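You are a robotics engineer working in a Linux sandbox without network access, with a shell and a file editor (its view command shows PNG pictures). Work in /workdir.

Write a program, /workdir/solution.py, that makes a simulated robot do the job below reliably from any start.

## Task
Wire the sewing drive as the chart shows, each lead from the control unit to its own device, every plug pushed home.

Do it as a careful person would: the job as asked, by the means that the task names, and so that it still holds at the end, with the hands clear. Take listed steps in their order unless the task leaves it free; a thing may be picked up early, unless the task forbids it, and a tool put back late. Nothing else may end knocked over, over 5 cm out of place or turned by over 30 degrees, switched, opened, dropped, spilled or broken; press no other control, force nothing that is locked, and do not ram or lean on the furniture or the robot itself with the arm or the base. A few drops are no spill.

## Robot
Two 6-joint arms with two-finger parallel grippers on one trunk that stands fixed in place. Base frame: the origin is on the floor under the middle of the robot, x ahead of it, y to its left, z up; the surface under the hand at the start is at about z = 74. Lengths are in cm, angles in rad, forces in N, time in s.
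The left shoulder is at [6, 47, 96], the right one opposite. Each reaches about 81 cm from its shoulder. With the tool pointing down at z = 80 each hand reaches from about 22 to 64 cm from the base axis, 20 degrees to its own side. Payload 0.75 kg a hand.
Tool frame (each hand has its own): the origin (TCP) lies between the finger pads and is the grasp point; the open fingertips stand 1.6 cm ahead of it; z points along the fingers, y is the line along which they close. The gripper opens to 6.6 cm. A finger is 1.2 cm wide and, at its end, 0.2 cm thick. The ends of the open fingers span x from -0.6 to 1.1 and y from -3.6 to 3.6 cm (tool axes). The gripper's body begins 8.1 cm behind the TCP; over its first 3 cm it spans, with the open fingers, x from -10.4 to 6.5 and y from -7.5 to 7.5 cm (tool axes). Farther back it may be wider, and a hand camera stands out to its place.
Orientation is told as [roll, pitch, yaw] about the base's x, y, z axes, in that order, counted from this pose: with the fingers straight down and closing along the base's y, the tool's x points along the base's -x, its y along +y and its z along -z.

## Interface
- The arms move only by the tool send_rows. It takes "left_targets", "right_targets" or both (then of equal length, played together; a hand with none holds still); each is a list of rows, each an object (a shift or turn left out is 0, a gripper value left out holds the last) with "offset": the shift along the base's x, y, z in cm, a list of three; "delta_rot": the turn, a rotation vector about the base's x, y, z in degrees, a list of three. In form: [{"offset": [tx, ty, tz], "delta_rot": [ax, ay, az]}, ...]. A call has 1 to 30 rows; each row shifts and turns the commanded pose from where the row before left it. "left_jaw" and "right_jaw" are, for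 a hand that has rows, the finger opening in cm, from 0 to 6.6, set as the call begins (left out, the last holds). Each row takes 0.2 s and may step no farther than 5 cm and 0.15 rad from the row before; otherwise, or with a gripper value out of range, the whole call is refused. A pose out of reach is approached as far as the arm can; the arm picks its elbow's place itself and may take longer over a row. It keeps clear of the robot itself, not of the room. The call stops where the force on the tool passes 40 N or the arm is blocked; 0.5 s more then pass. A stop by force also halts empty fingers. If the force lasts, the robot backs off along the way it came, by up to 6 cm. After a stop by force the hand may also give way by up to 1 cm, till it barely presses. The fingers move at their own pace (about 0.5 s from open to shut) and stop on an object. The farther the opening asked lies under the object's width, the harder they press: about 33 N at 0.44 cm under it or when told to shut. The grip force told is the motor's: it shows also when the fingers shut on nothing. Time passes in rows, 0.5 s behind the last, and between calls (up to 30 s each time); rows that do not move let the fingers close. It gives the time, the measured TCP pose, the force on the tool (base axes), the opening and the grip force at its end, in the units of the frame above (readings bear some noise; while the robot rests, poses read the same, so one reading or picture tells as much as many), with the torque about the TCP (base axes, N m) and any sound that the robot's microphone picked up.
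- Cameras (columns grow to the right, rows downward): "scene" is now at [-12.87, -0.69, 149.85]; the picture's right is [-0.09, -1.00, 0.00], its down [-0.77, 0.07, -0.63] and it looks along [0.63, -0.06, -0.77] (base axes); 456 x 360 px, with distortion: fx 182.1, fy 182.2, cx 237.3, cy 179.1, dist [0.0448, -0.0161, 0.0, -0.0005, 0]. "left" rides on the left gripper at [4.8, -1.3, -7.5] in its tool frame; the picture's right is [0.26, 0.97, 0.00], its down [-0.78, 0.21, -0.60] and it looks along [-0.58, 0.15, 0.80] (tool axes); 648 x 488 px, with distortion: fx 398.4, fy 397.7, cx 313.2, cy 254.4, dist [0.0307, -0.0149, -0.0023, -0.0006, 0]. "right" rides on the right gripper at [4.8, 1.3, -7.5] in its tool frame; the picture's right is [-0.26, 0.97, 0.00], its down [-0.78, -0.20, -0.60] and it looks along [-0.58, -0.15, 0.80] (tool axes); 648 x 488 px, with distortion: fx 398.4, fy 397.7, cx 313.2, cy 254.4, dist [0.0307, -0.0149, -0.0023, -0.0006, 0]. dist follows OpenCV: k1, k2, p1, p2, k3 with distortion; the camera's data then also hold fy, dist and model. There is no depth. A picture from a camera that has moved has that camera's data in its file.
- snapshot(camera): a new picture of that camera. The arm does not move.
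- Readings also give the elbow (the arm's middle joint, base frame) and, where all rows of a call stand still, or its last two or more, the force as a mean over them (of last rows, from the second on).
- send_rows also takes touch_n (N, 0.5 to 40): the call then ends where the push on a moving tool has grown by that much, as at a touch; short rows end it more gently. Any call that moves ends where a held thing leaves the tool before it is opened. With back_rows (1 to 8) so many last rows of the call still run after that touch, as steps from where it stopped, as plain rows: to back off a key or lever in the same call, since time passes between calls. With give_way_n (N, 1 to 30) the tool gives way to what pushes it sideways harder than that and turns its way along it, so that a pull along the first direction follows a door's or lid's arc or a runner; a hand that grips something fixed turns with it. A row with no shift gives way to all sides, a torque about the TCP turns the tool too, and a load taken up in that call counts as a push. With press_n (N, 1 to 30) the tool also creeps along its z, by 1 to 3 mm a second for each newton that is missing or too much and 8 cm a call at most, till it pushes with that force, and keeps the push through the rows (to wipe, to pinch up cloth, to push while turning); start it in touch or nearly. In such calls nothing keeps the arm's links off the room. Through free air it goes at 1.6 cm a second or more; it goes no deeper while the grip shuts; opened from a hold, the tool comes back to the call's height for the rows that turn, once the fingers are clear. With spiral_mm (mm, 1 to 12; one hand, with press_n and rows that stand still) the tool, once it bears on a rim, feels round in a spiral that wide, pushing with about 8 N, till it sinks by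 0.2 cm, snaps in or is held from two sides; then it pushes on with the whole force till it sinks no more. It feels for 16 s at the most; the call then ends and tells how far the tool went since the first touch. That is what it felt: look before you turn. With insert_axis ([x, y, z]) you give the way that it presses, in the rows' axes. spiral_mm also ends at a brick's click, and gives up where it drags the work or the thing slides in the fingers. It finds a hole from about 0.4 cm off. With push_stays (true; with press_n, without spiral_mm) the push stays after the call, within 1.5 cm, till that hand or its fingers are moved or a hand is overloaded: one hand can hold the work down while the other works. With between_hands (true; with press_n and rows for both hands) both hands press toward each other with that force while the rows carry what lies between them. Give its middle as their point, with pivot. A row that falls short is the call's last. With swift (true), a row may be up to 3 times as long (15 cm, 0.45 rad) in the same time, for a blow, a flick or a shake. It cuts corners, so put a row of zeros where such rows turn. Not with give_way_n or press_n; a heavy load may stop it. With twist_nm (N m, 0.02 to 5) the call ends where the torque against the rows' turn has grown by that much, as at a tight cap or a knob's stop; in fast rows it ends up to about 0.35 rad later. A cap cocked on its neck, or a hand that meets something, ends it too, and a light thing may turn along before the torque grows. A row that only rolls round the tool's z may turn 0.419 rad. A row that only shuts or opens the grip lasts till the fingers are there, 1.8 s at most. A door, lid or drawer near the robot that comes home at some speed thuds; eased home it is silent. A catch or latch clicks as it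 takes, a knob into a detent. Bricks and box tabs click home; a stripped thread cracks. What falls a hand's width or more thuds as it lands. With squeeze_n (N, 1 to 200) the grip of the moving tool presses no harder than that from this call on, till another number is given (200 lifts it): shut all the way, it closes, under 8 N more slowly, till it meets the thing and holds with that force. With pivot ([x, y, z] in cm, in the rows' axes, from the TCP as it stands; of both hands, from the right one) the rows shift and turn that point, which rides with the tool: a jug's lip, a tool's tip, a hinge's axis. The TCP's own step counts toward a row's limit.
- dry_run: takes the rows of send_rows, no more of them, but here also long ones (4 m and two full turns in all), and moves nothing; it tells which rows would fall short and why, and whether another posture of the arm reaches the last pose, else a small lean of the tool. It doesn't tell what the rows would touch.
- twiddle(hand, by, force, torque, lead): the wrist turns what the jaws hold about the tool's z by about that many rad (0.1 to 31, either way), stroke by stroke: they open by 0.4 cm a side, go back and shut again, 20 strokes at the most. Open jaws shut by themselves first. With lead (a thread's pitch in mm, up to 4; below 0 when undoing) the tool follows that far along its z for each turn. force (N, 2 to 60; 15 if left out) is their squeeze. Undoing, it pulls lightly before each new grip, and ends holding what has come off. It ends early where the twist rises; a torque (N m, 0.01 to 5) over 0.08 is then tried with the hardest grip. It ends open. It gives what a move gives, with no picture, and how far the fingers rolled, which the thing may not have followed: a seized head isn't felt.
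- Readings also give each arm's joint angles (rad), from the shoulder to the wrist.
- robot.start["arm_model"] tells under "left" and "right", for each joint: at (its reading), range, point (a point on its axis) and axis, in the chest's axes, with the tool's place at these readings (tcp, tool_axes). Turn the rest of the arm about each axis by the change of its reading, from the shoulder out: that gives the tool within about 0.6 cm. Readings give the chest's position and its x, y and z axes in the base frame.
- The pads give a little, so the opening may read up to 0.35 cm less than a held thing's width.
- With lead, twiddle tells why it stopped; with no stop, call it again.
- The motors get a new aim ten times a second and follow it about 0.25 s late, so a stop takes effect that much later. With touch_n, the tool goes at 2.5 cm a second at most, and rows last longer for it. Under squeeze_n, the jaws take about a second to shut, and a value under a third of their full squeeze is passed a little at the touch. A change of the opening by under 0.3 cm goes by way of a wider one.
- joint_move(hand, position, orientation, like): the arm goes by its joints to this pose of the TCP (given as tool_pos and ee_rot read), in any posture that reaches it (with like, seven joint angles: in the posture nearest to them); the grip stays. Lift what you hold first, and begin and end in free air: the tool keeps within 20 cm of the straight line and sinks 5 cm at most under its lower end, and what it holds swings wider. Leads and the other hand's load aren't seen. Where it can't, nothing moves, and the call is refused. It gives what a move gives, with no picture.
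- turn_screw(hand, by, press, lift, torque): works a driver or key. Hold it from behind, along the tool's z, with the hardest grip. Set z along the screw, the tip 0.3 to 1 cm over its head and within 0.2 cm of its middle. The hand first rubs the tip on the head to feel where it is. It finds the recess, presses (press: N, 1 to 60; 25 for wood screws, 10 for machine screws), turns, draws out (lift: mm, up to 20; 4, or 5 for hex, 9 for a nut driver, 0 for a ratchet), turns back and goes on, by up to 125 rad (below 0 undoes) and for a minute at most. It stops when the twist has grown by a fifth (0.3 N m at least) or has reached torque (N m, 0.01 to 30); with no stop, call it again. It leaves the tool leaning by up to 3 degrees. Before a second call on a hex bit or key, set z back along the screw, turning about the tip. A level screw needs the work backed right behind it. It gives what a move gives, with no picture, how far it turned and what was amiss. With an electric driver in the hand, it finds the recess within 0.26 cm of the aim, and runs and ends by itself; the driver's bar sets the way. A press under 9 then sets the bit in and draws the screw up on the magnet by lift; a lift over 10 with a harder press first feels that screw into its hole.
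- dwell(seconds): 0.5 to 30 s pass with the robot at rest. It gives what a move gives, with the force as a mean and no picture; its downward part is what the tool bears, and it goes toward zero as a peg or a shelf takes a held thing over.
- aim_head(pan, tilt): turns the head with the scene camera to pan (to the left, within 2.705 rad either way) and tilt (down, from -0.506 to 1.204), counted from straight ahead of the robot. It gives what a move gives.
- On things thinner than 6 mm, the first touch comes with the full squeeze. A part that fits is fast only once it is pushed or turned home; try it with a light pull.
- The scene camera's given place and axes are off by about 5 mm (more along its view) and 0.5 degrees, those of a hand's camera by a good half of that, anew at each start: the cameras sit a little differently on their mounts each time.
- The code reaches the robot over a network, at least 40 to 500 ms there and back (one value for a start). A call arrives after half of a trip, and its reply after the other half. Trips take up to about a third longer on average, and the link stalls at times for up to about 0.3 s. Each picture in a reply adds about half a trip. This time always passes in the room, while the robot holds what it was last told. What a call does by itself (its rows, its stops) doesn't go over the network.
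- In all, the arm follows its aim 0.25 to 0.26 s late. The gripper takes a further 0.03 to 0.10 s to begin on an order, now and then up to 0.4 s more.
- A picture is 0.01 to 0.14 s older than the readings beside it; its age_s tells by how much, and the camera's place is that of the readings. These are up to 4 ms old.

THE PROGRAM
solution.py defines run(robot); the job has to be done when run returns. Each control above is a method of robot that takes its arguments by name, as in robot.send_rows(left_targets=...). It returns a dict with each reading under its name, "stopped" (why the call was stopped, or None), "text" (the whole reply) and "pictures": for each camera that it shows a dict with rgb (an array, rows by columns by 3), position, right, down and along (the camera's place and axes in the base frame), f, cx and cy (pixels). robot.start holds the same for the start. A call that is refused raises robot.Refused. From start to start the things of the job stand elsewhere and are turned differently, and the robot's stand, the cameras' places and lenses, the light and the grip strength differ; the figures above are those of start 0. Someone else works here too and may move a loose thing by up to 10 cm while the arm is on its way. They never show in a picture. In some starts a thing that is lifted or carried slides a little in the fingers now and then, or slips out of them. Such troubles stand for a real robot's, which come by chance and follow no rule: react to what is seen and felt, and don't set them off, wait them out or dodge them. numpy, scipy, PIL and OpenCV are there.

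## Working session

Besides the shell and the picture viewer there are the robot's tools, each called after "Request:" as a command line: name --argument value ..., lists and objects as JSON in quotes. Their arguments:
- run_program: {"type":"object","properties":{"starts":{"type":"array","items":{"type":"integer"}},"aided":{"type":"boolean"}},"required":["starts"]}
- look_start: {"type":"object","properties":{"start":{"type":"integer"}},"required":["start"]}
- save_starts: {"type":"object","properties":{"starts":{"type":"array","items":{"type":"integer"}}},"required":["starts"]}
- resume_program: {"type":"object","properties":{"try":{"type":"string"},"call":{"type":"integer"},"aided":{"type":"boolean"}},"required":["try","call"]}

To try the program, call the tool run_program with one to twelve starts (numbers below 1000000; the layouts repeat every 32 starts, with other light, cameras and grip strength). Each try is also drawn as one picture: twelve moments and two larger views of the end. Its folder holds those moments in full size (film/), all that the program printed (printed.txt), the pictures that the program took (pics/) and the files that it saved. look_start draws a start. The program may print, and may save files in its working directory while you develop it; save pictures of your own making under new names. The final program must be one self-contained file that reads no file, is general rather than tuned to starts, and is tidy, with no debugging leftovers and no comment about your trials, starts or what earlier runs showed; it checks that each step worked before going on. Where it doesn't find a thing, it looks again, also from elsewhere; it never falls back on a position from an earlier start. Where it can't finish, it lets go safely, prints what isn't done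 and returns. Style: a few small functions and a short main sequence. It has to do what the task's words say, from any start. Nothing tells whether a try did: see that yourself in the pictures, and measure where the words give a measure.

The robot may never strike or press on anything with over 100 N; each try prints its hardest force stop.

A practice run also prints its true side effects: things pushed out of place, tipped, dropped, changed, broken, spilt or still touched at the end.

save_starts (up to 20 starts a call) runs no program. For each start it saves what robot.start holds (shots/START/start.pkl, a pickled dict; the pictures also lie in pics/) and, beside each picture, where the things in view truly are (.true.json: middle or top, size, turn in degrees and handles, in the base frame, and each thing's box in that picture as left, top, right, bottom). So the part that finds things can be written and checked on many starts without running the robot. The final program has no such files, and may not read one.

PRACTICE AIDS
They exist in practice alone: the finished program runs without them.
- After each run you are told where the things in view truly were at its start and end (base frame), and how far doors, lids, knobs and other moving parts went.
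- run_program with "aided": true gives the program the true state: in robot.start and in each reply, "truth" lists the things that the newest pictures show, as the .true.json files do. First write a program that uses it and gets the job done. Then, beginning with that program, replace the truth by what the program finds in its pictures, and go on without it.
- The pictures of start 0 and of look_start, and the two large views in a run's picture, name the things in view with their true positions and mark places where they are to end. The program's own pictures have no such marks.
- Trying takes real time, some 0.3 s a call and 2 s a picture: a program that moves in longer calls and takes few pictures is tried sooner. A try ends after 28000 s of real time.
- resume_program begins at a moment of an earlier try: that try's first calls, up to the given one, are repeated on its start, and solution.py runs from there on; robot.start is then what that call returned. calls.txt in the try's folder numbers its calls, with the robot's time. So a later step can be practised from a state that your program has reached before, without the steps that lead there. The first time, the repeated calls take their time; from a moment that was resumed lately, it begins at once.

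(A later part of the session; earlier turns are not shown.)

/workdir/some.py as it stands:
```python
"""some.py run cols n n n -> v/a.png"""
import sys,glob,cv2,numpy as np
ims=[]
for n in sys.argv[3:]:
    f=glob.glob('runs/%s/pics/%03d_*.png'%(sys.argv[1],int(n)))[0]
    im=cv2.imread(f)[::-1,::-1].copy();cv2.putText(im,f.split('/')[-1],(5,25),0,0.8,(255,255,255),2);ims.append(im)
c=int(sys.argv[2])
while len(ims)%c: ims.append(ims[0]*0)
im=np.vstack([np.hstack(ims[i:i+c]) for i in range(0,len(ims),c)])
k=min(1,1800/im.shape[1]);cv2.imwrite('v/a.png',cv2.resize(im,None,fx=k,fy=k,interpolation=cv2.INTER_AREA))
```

View /workdir/v/c323.png

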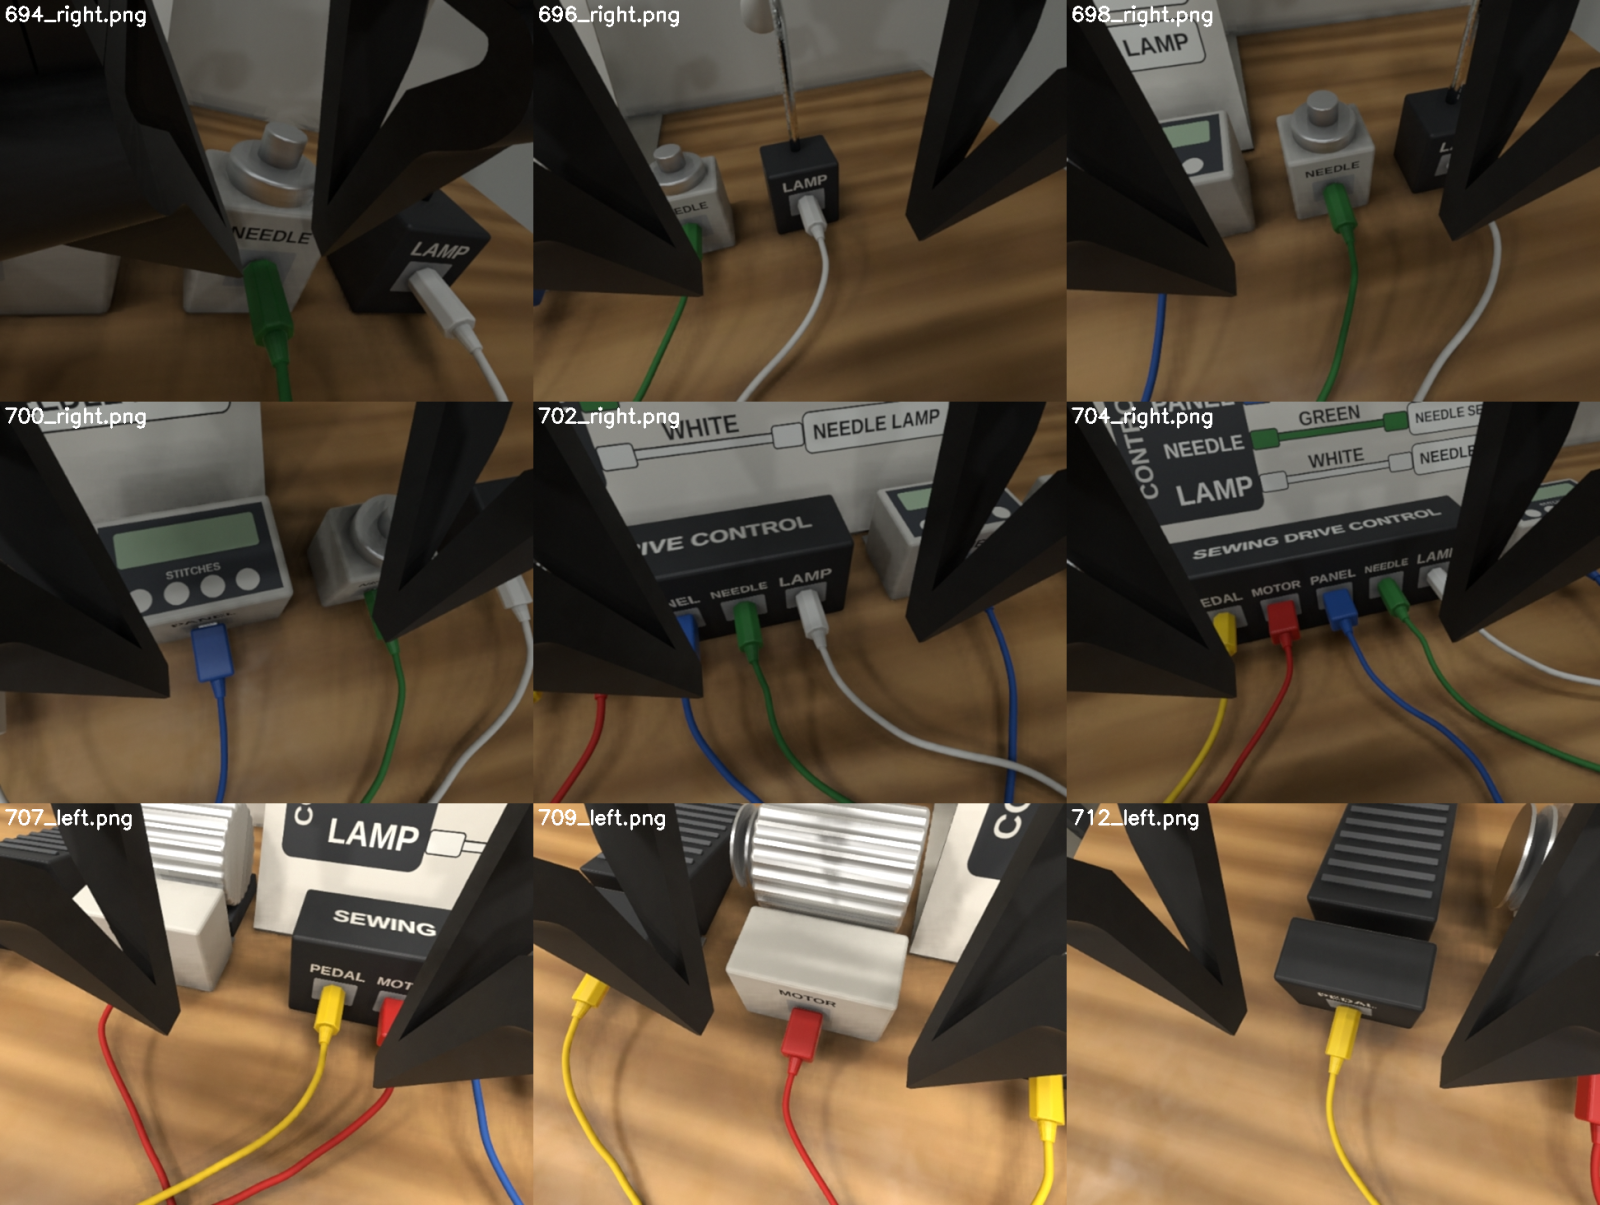

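View /workdir/v/c324.png

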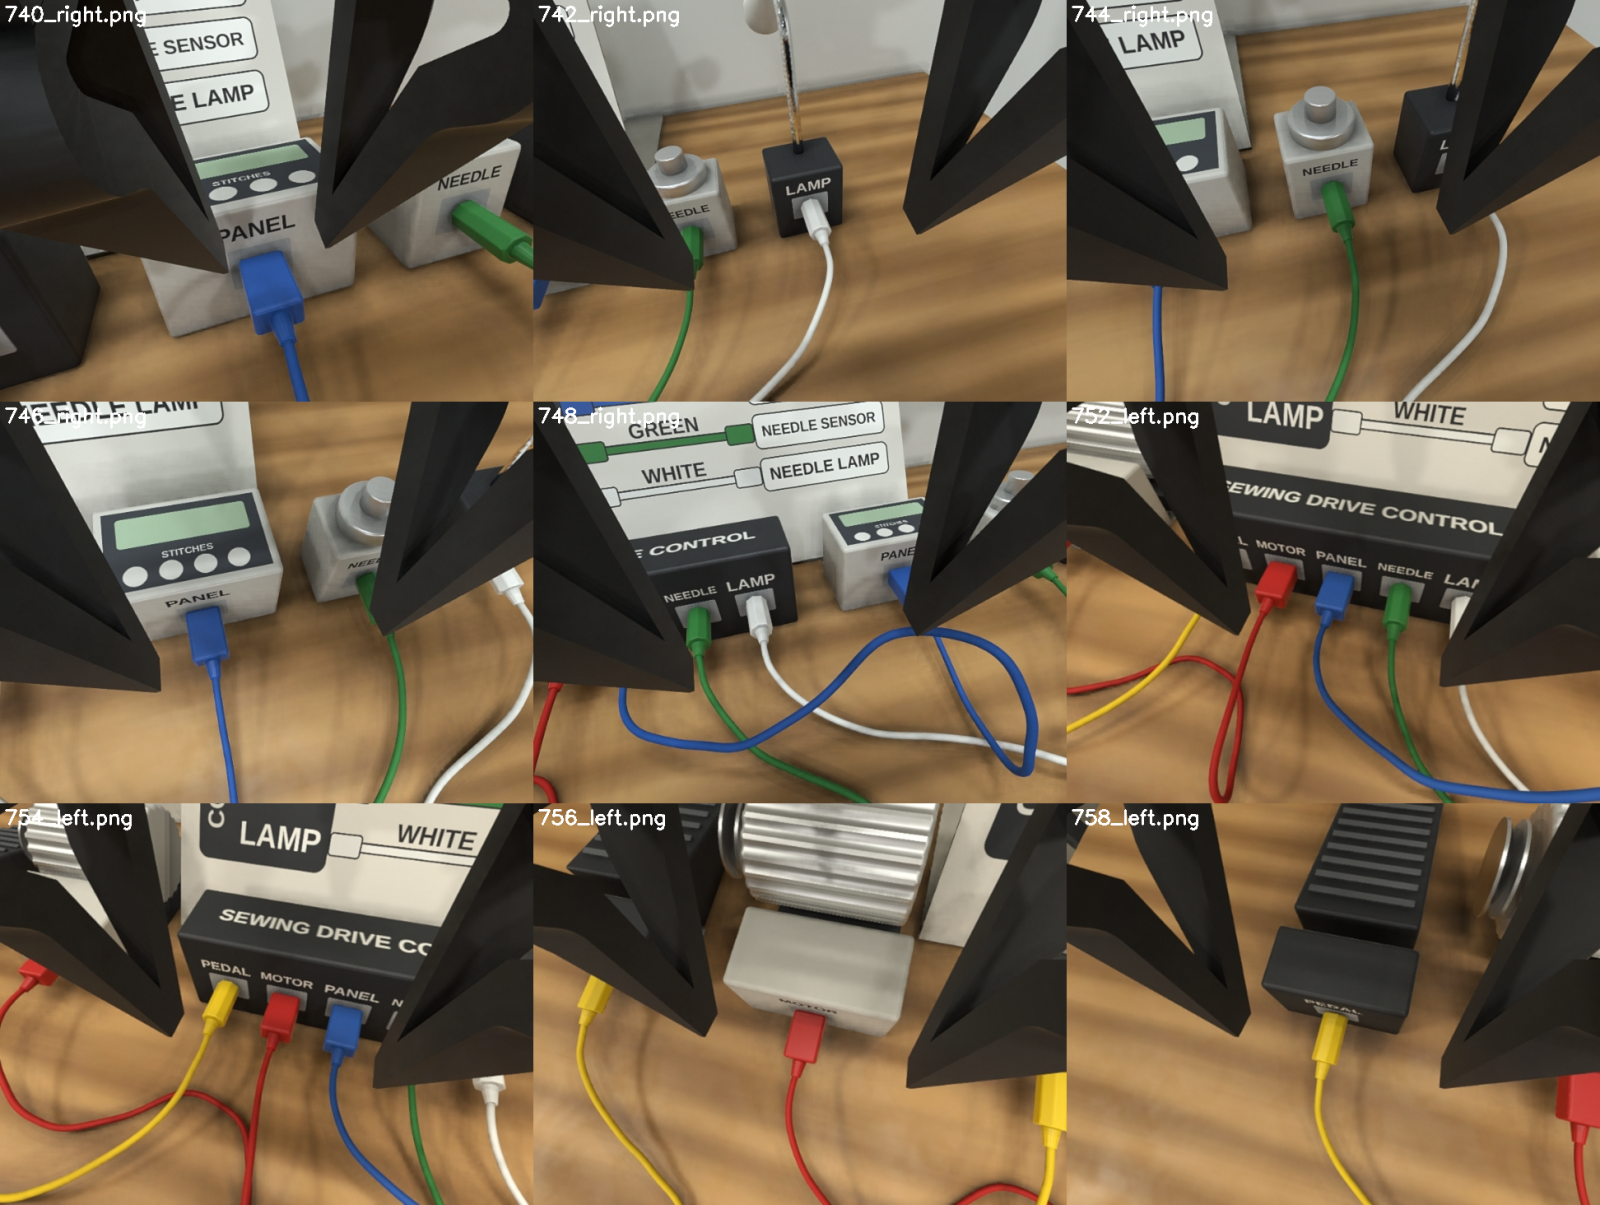

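View /workdir/v/c326.png

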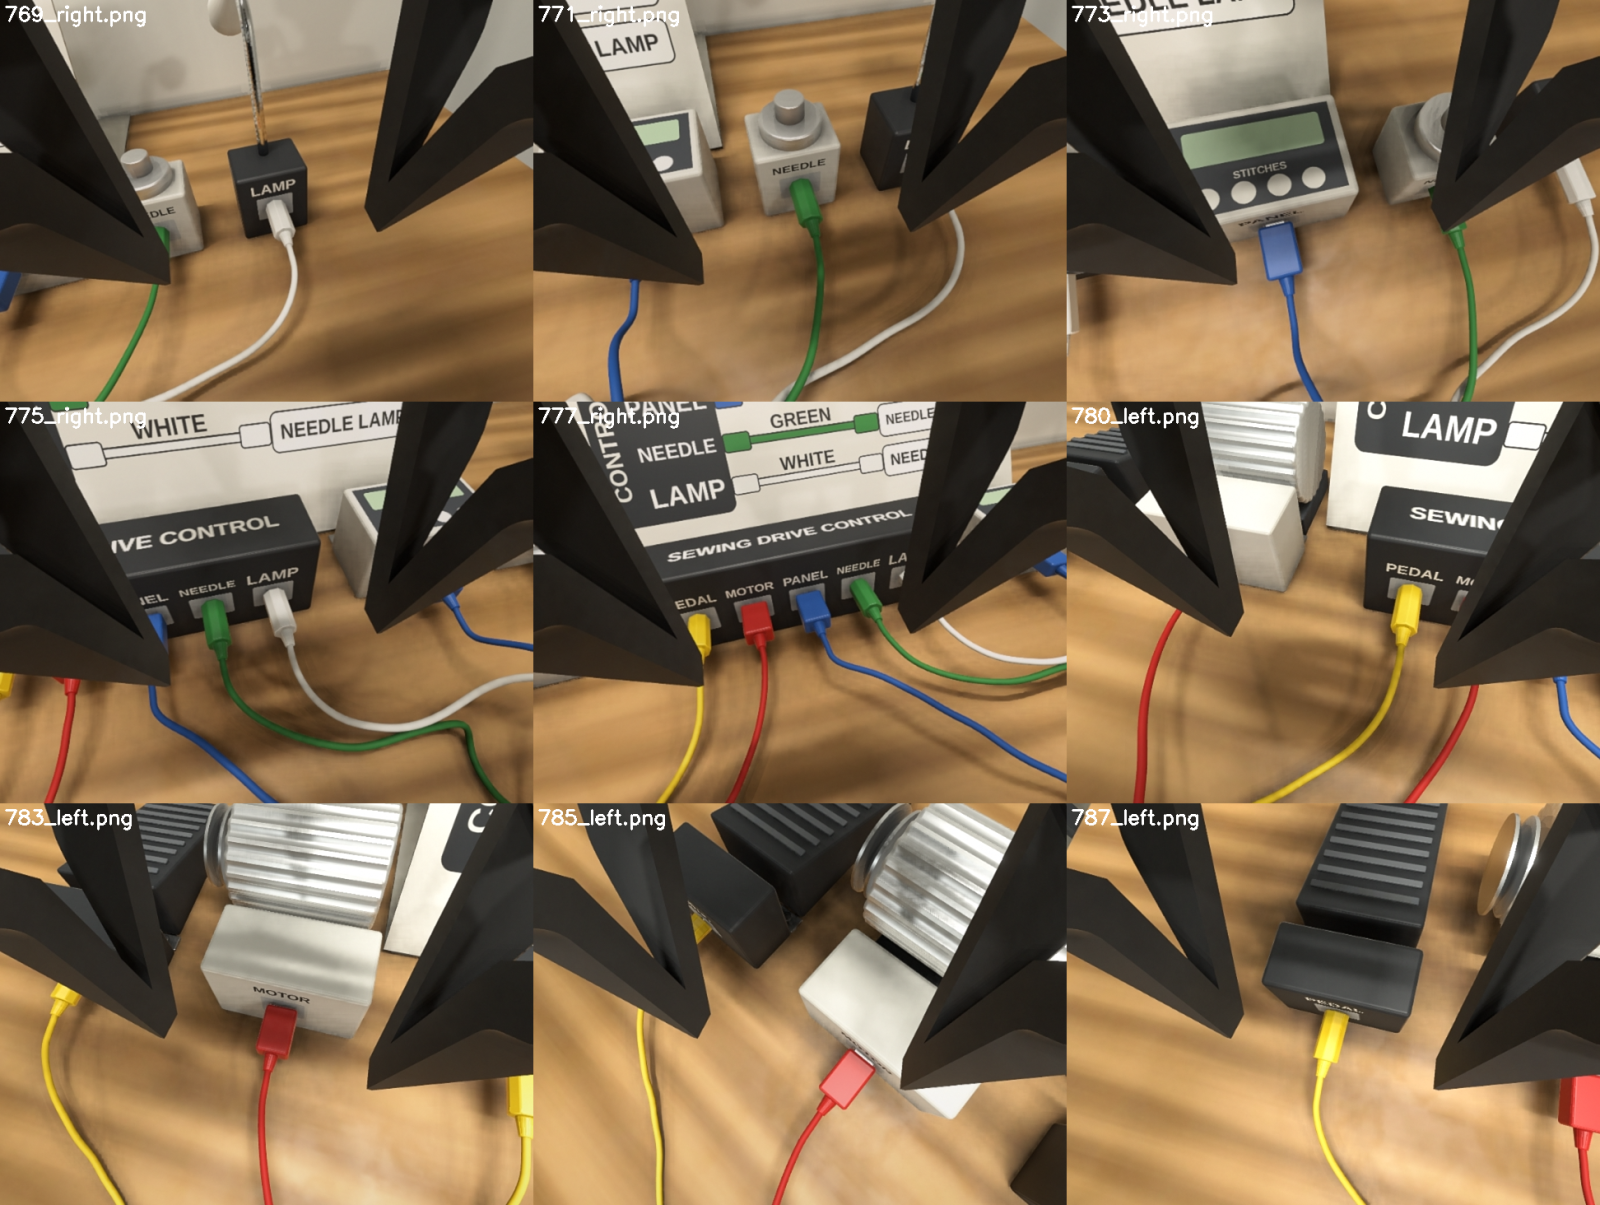

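View /workdir/v/c335.png

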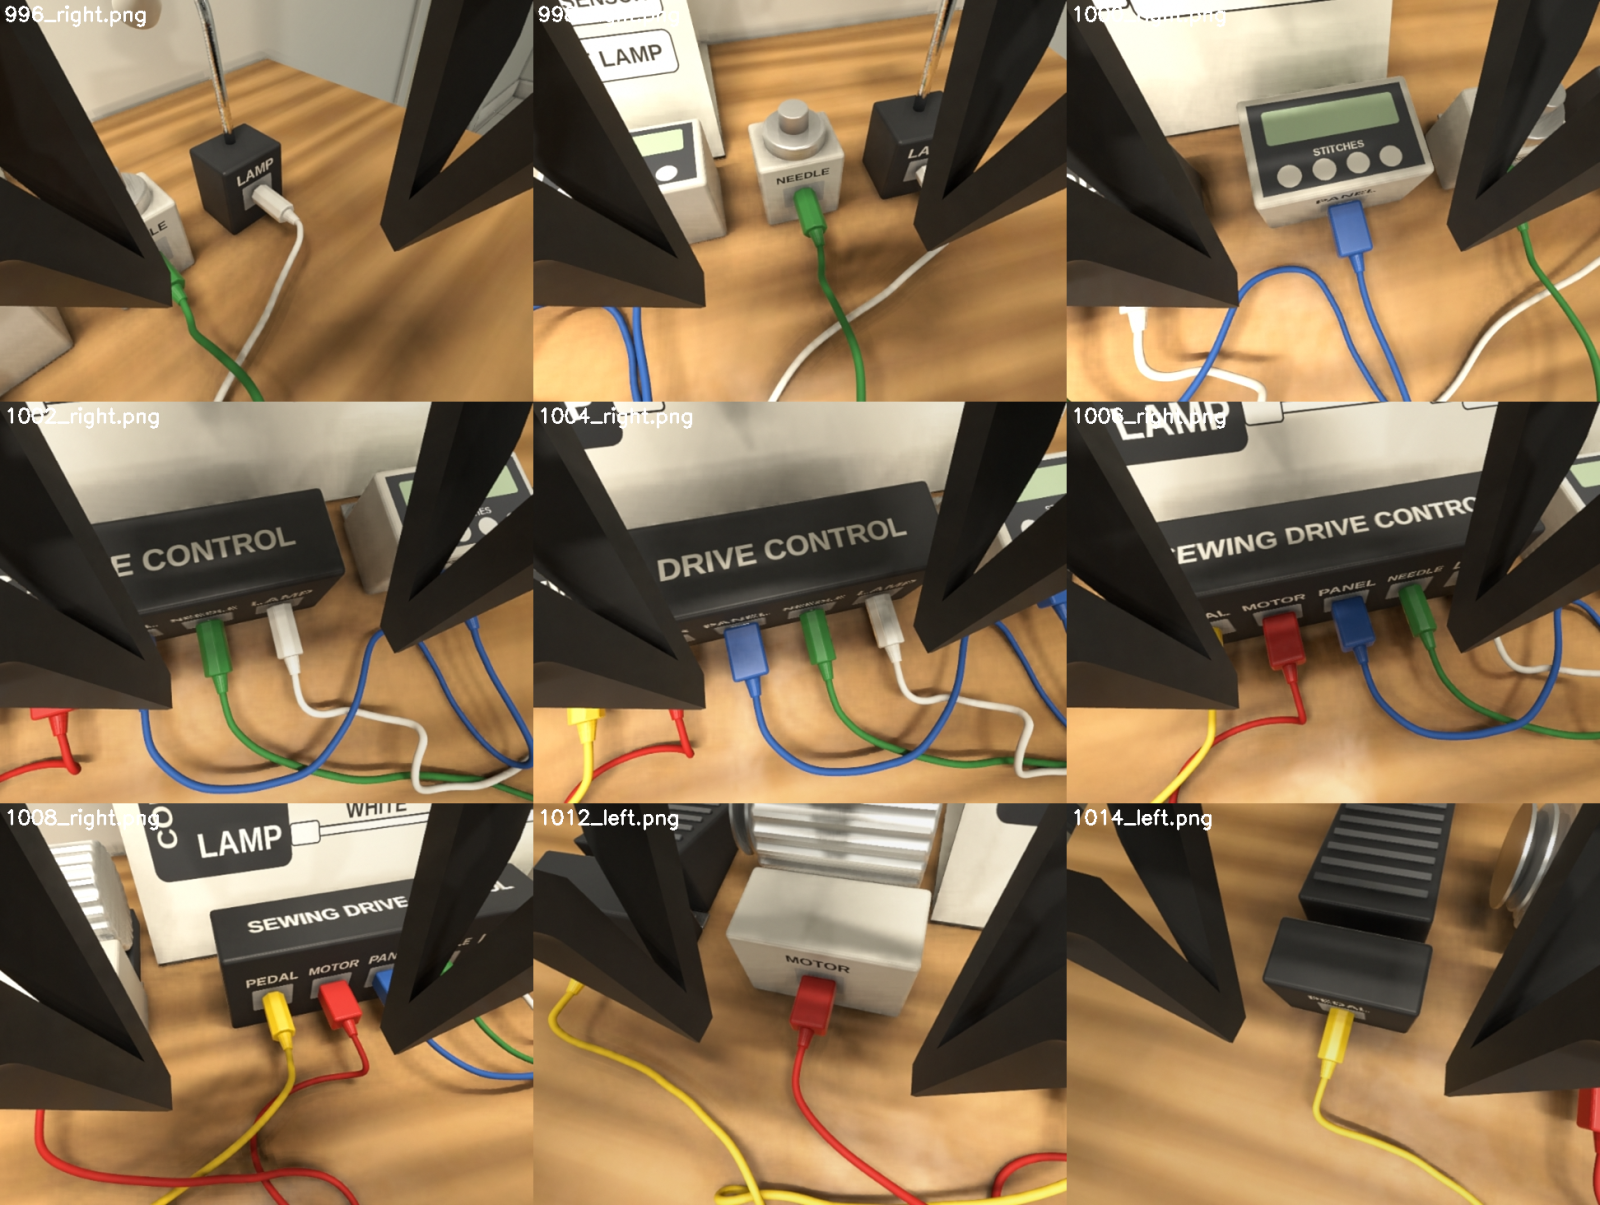

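```bash
cd /workdir && python some.py 042_start332 4 35 37 53 78 82 86 113 117 119 123 138 166
```

```text
(no output)
```

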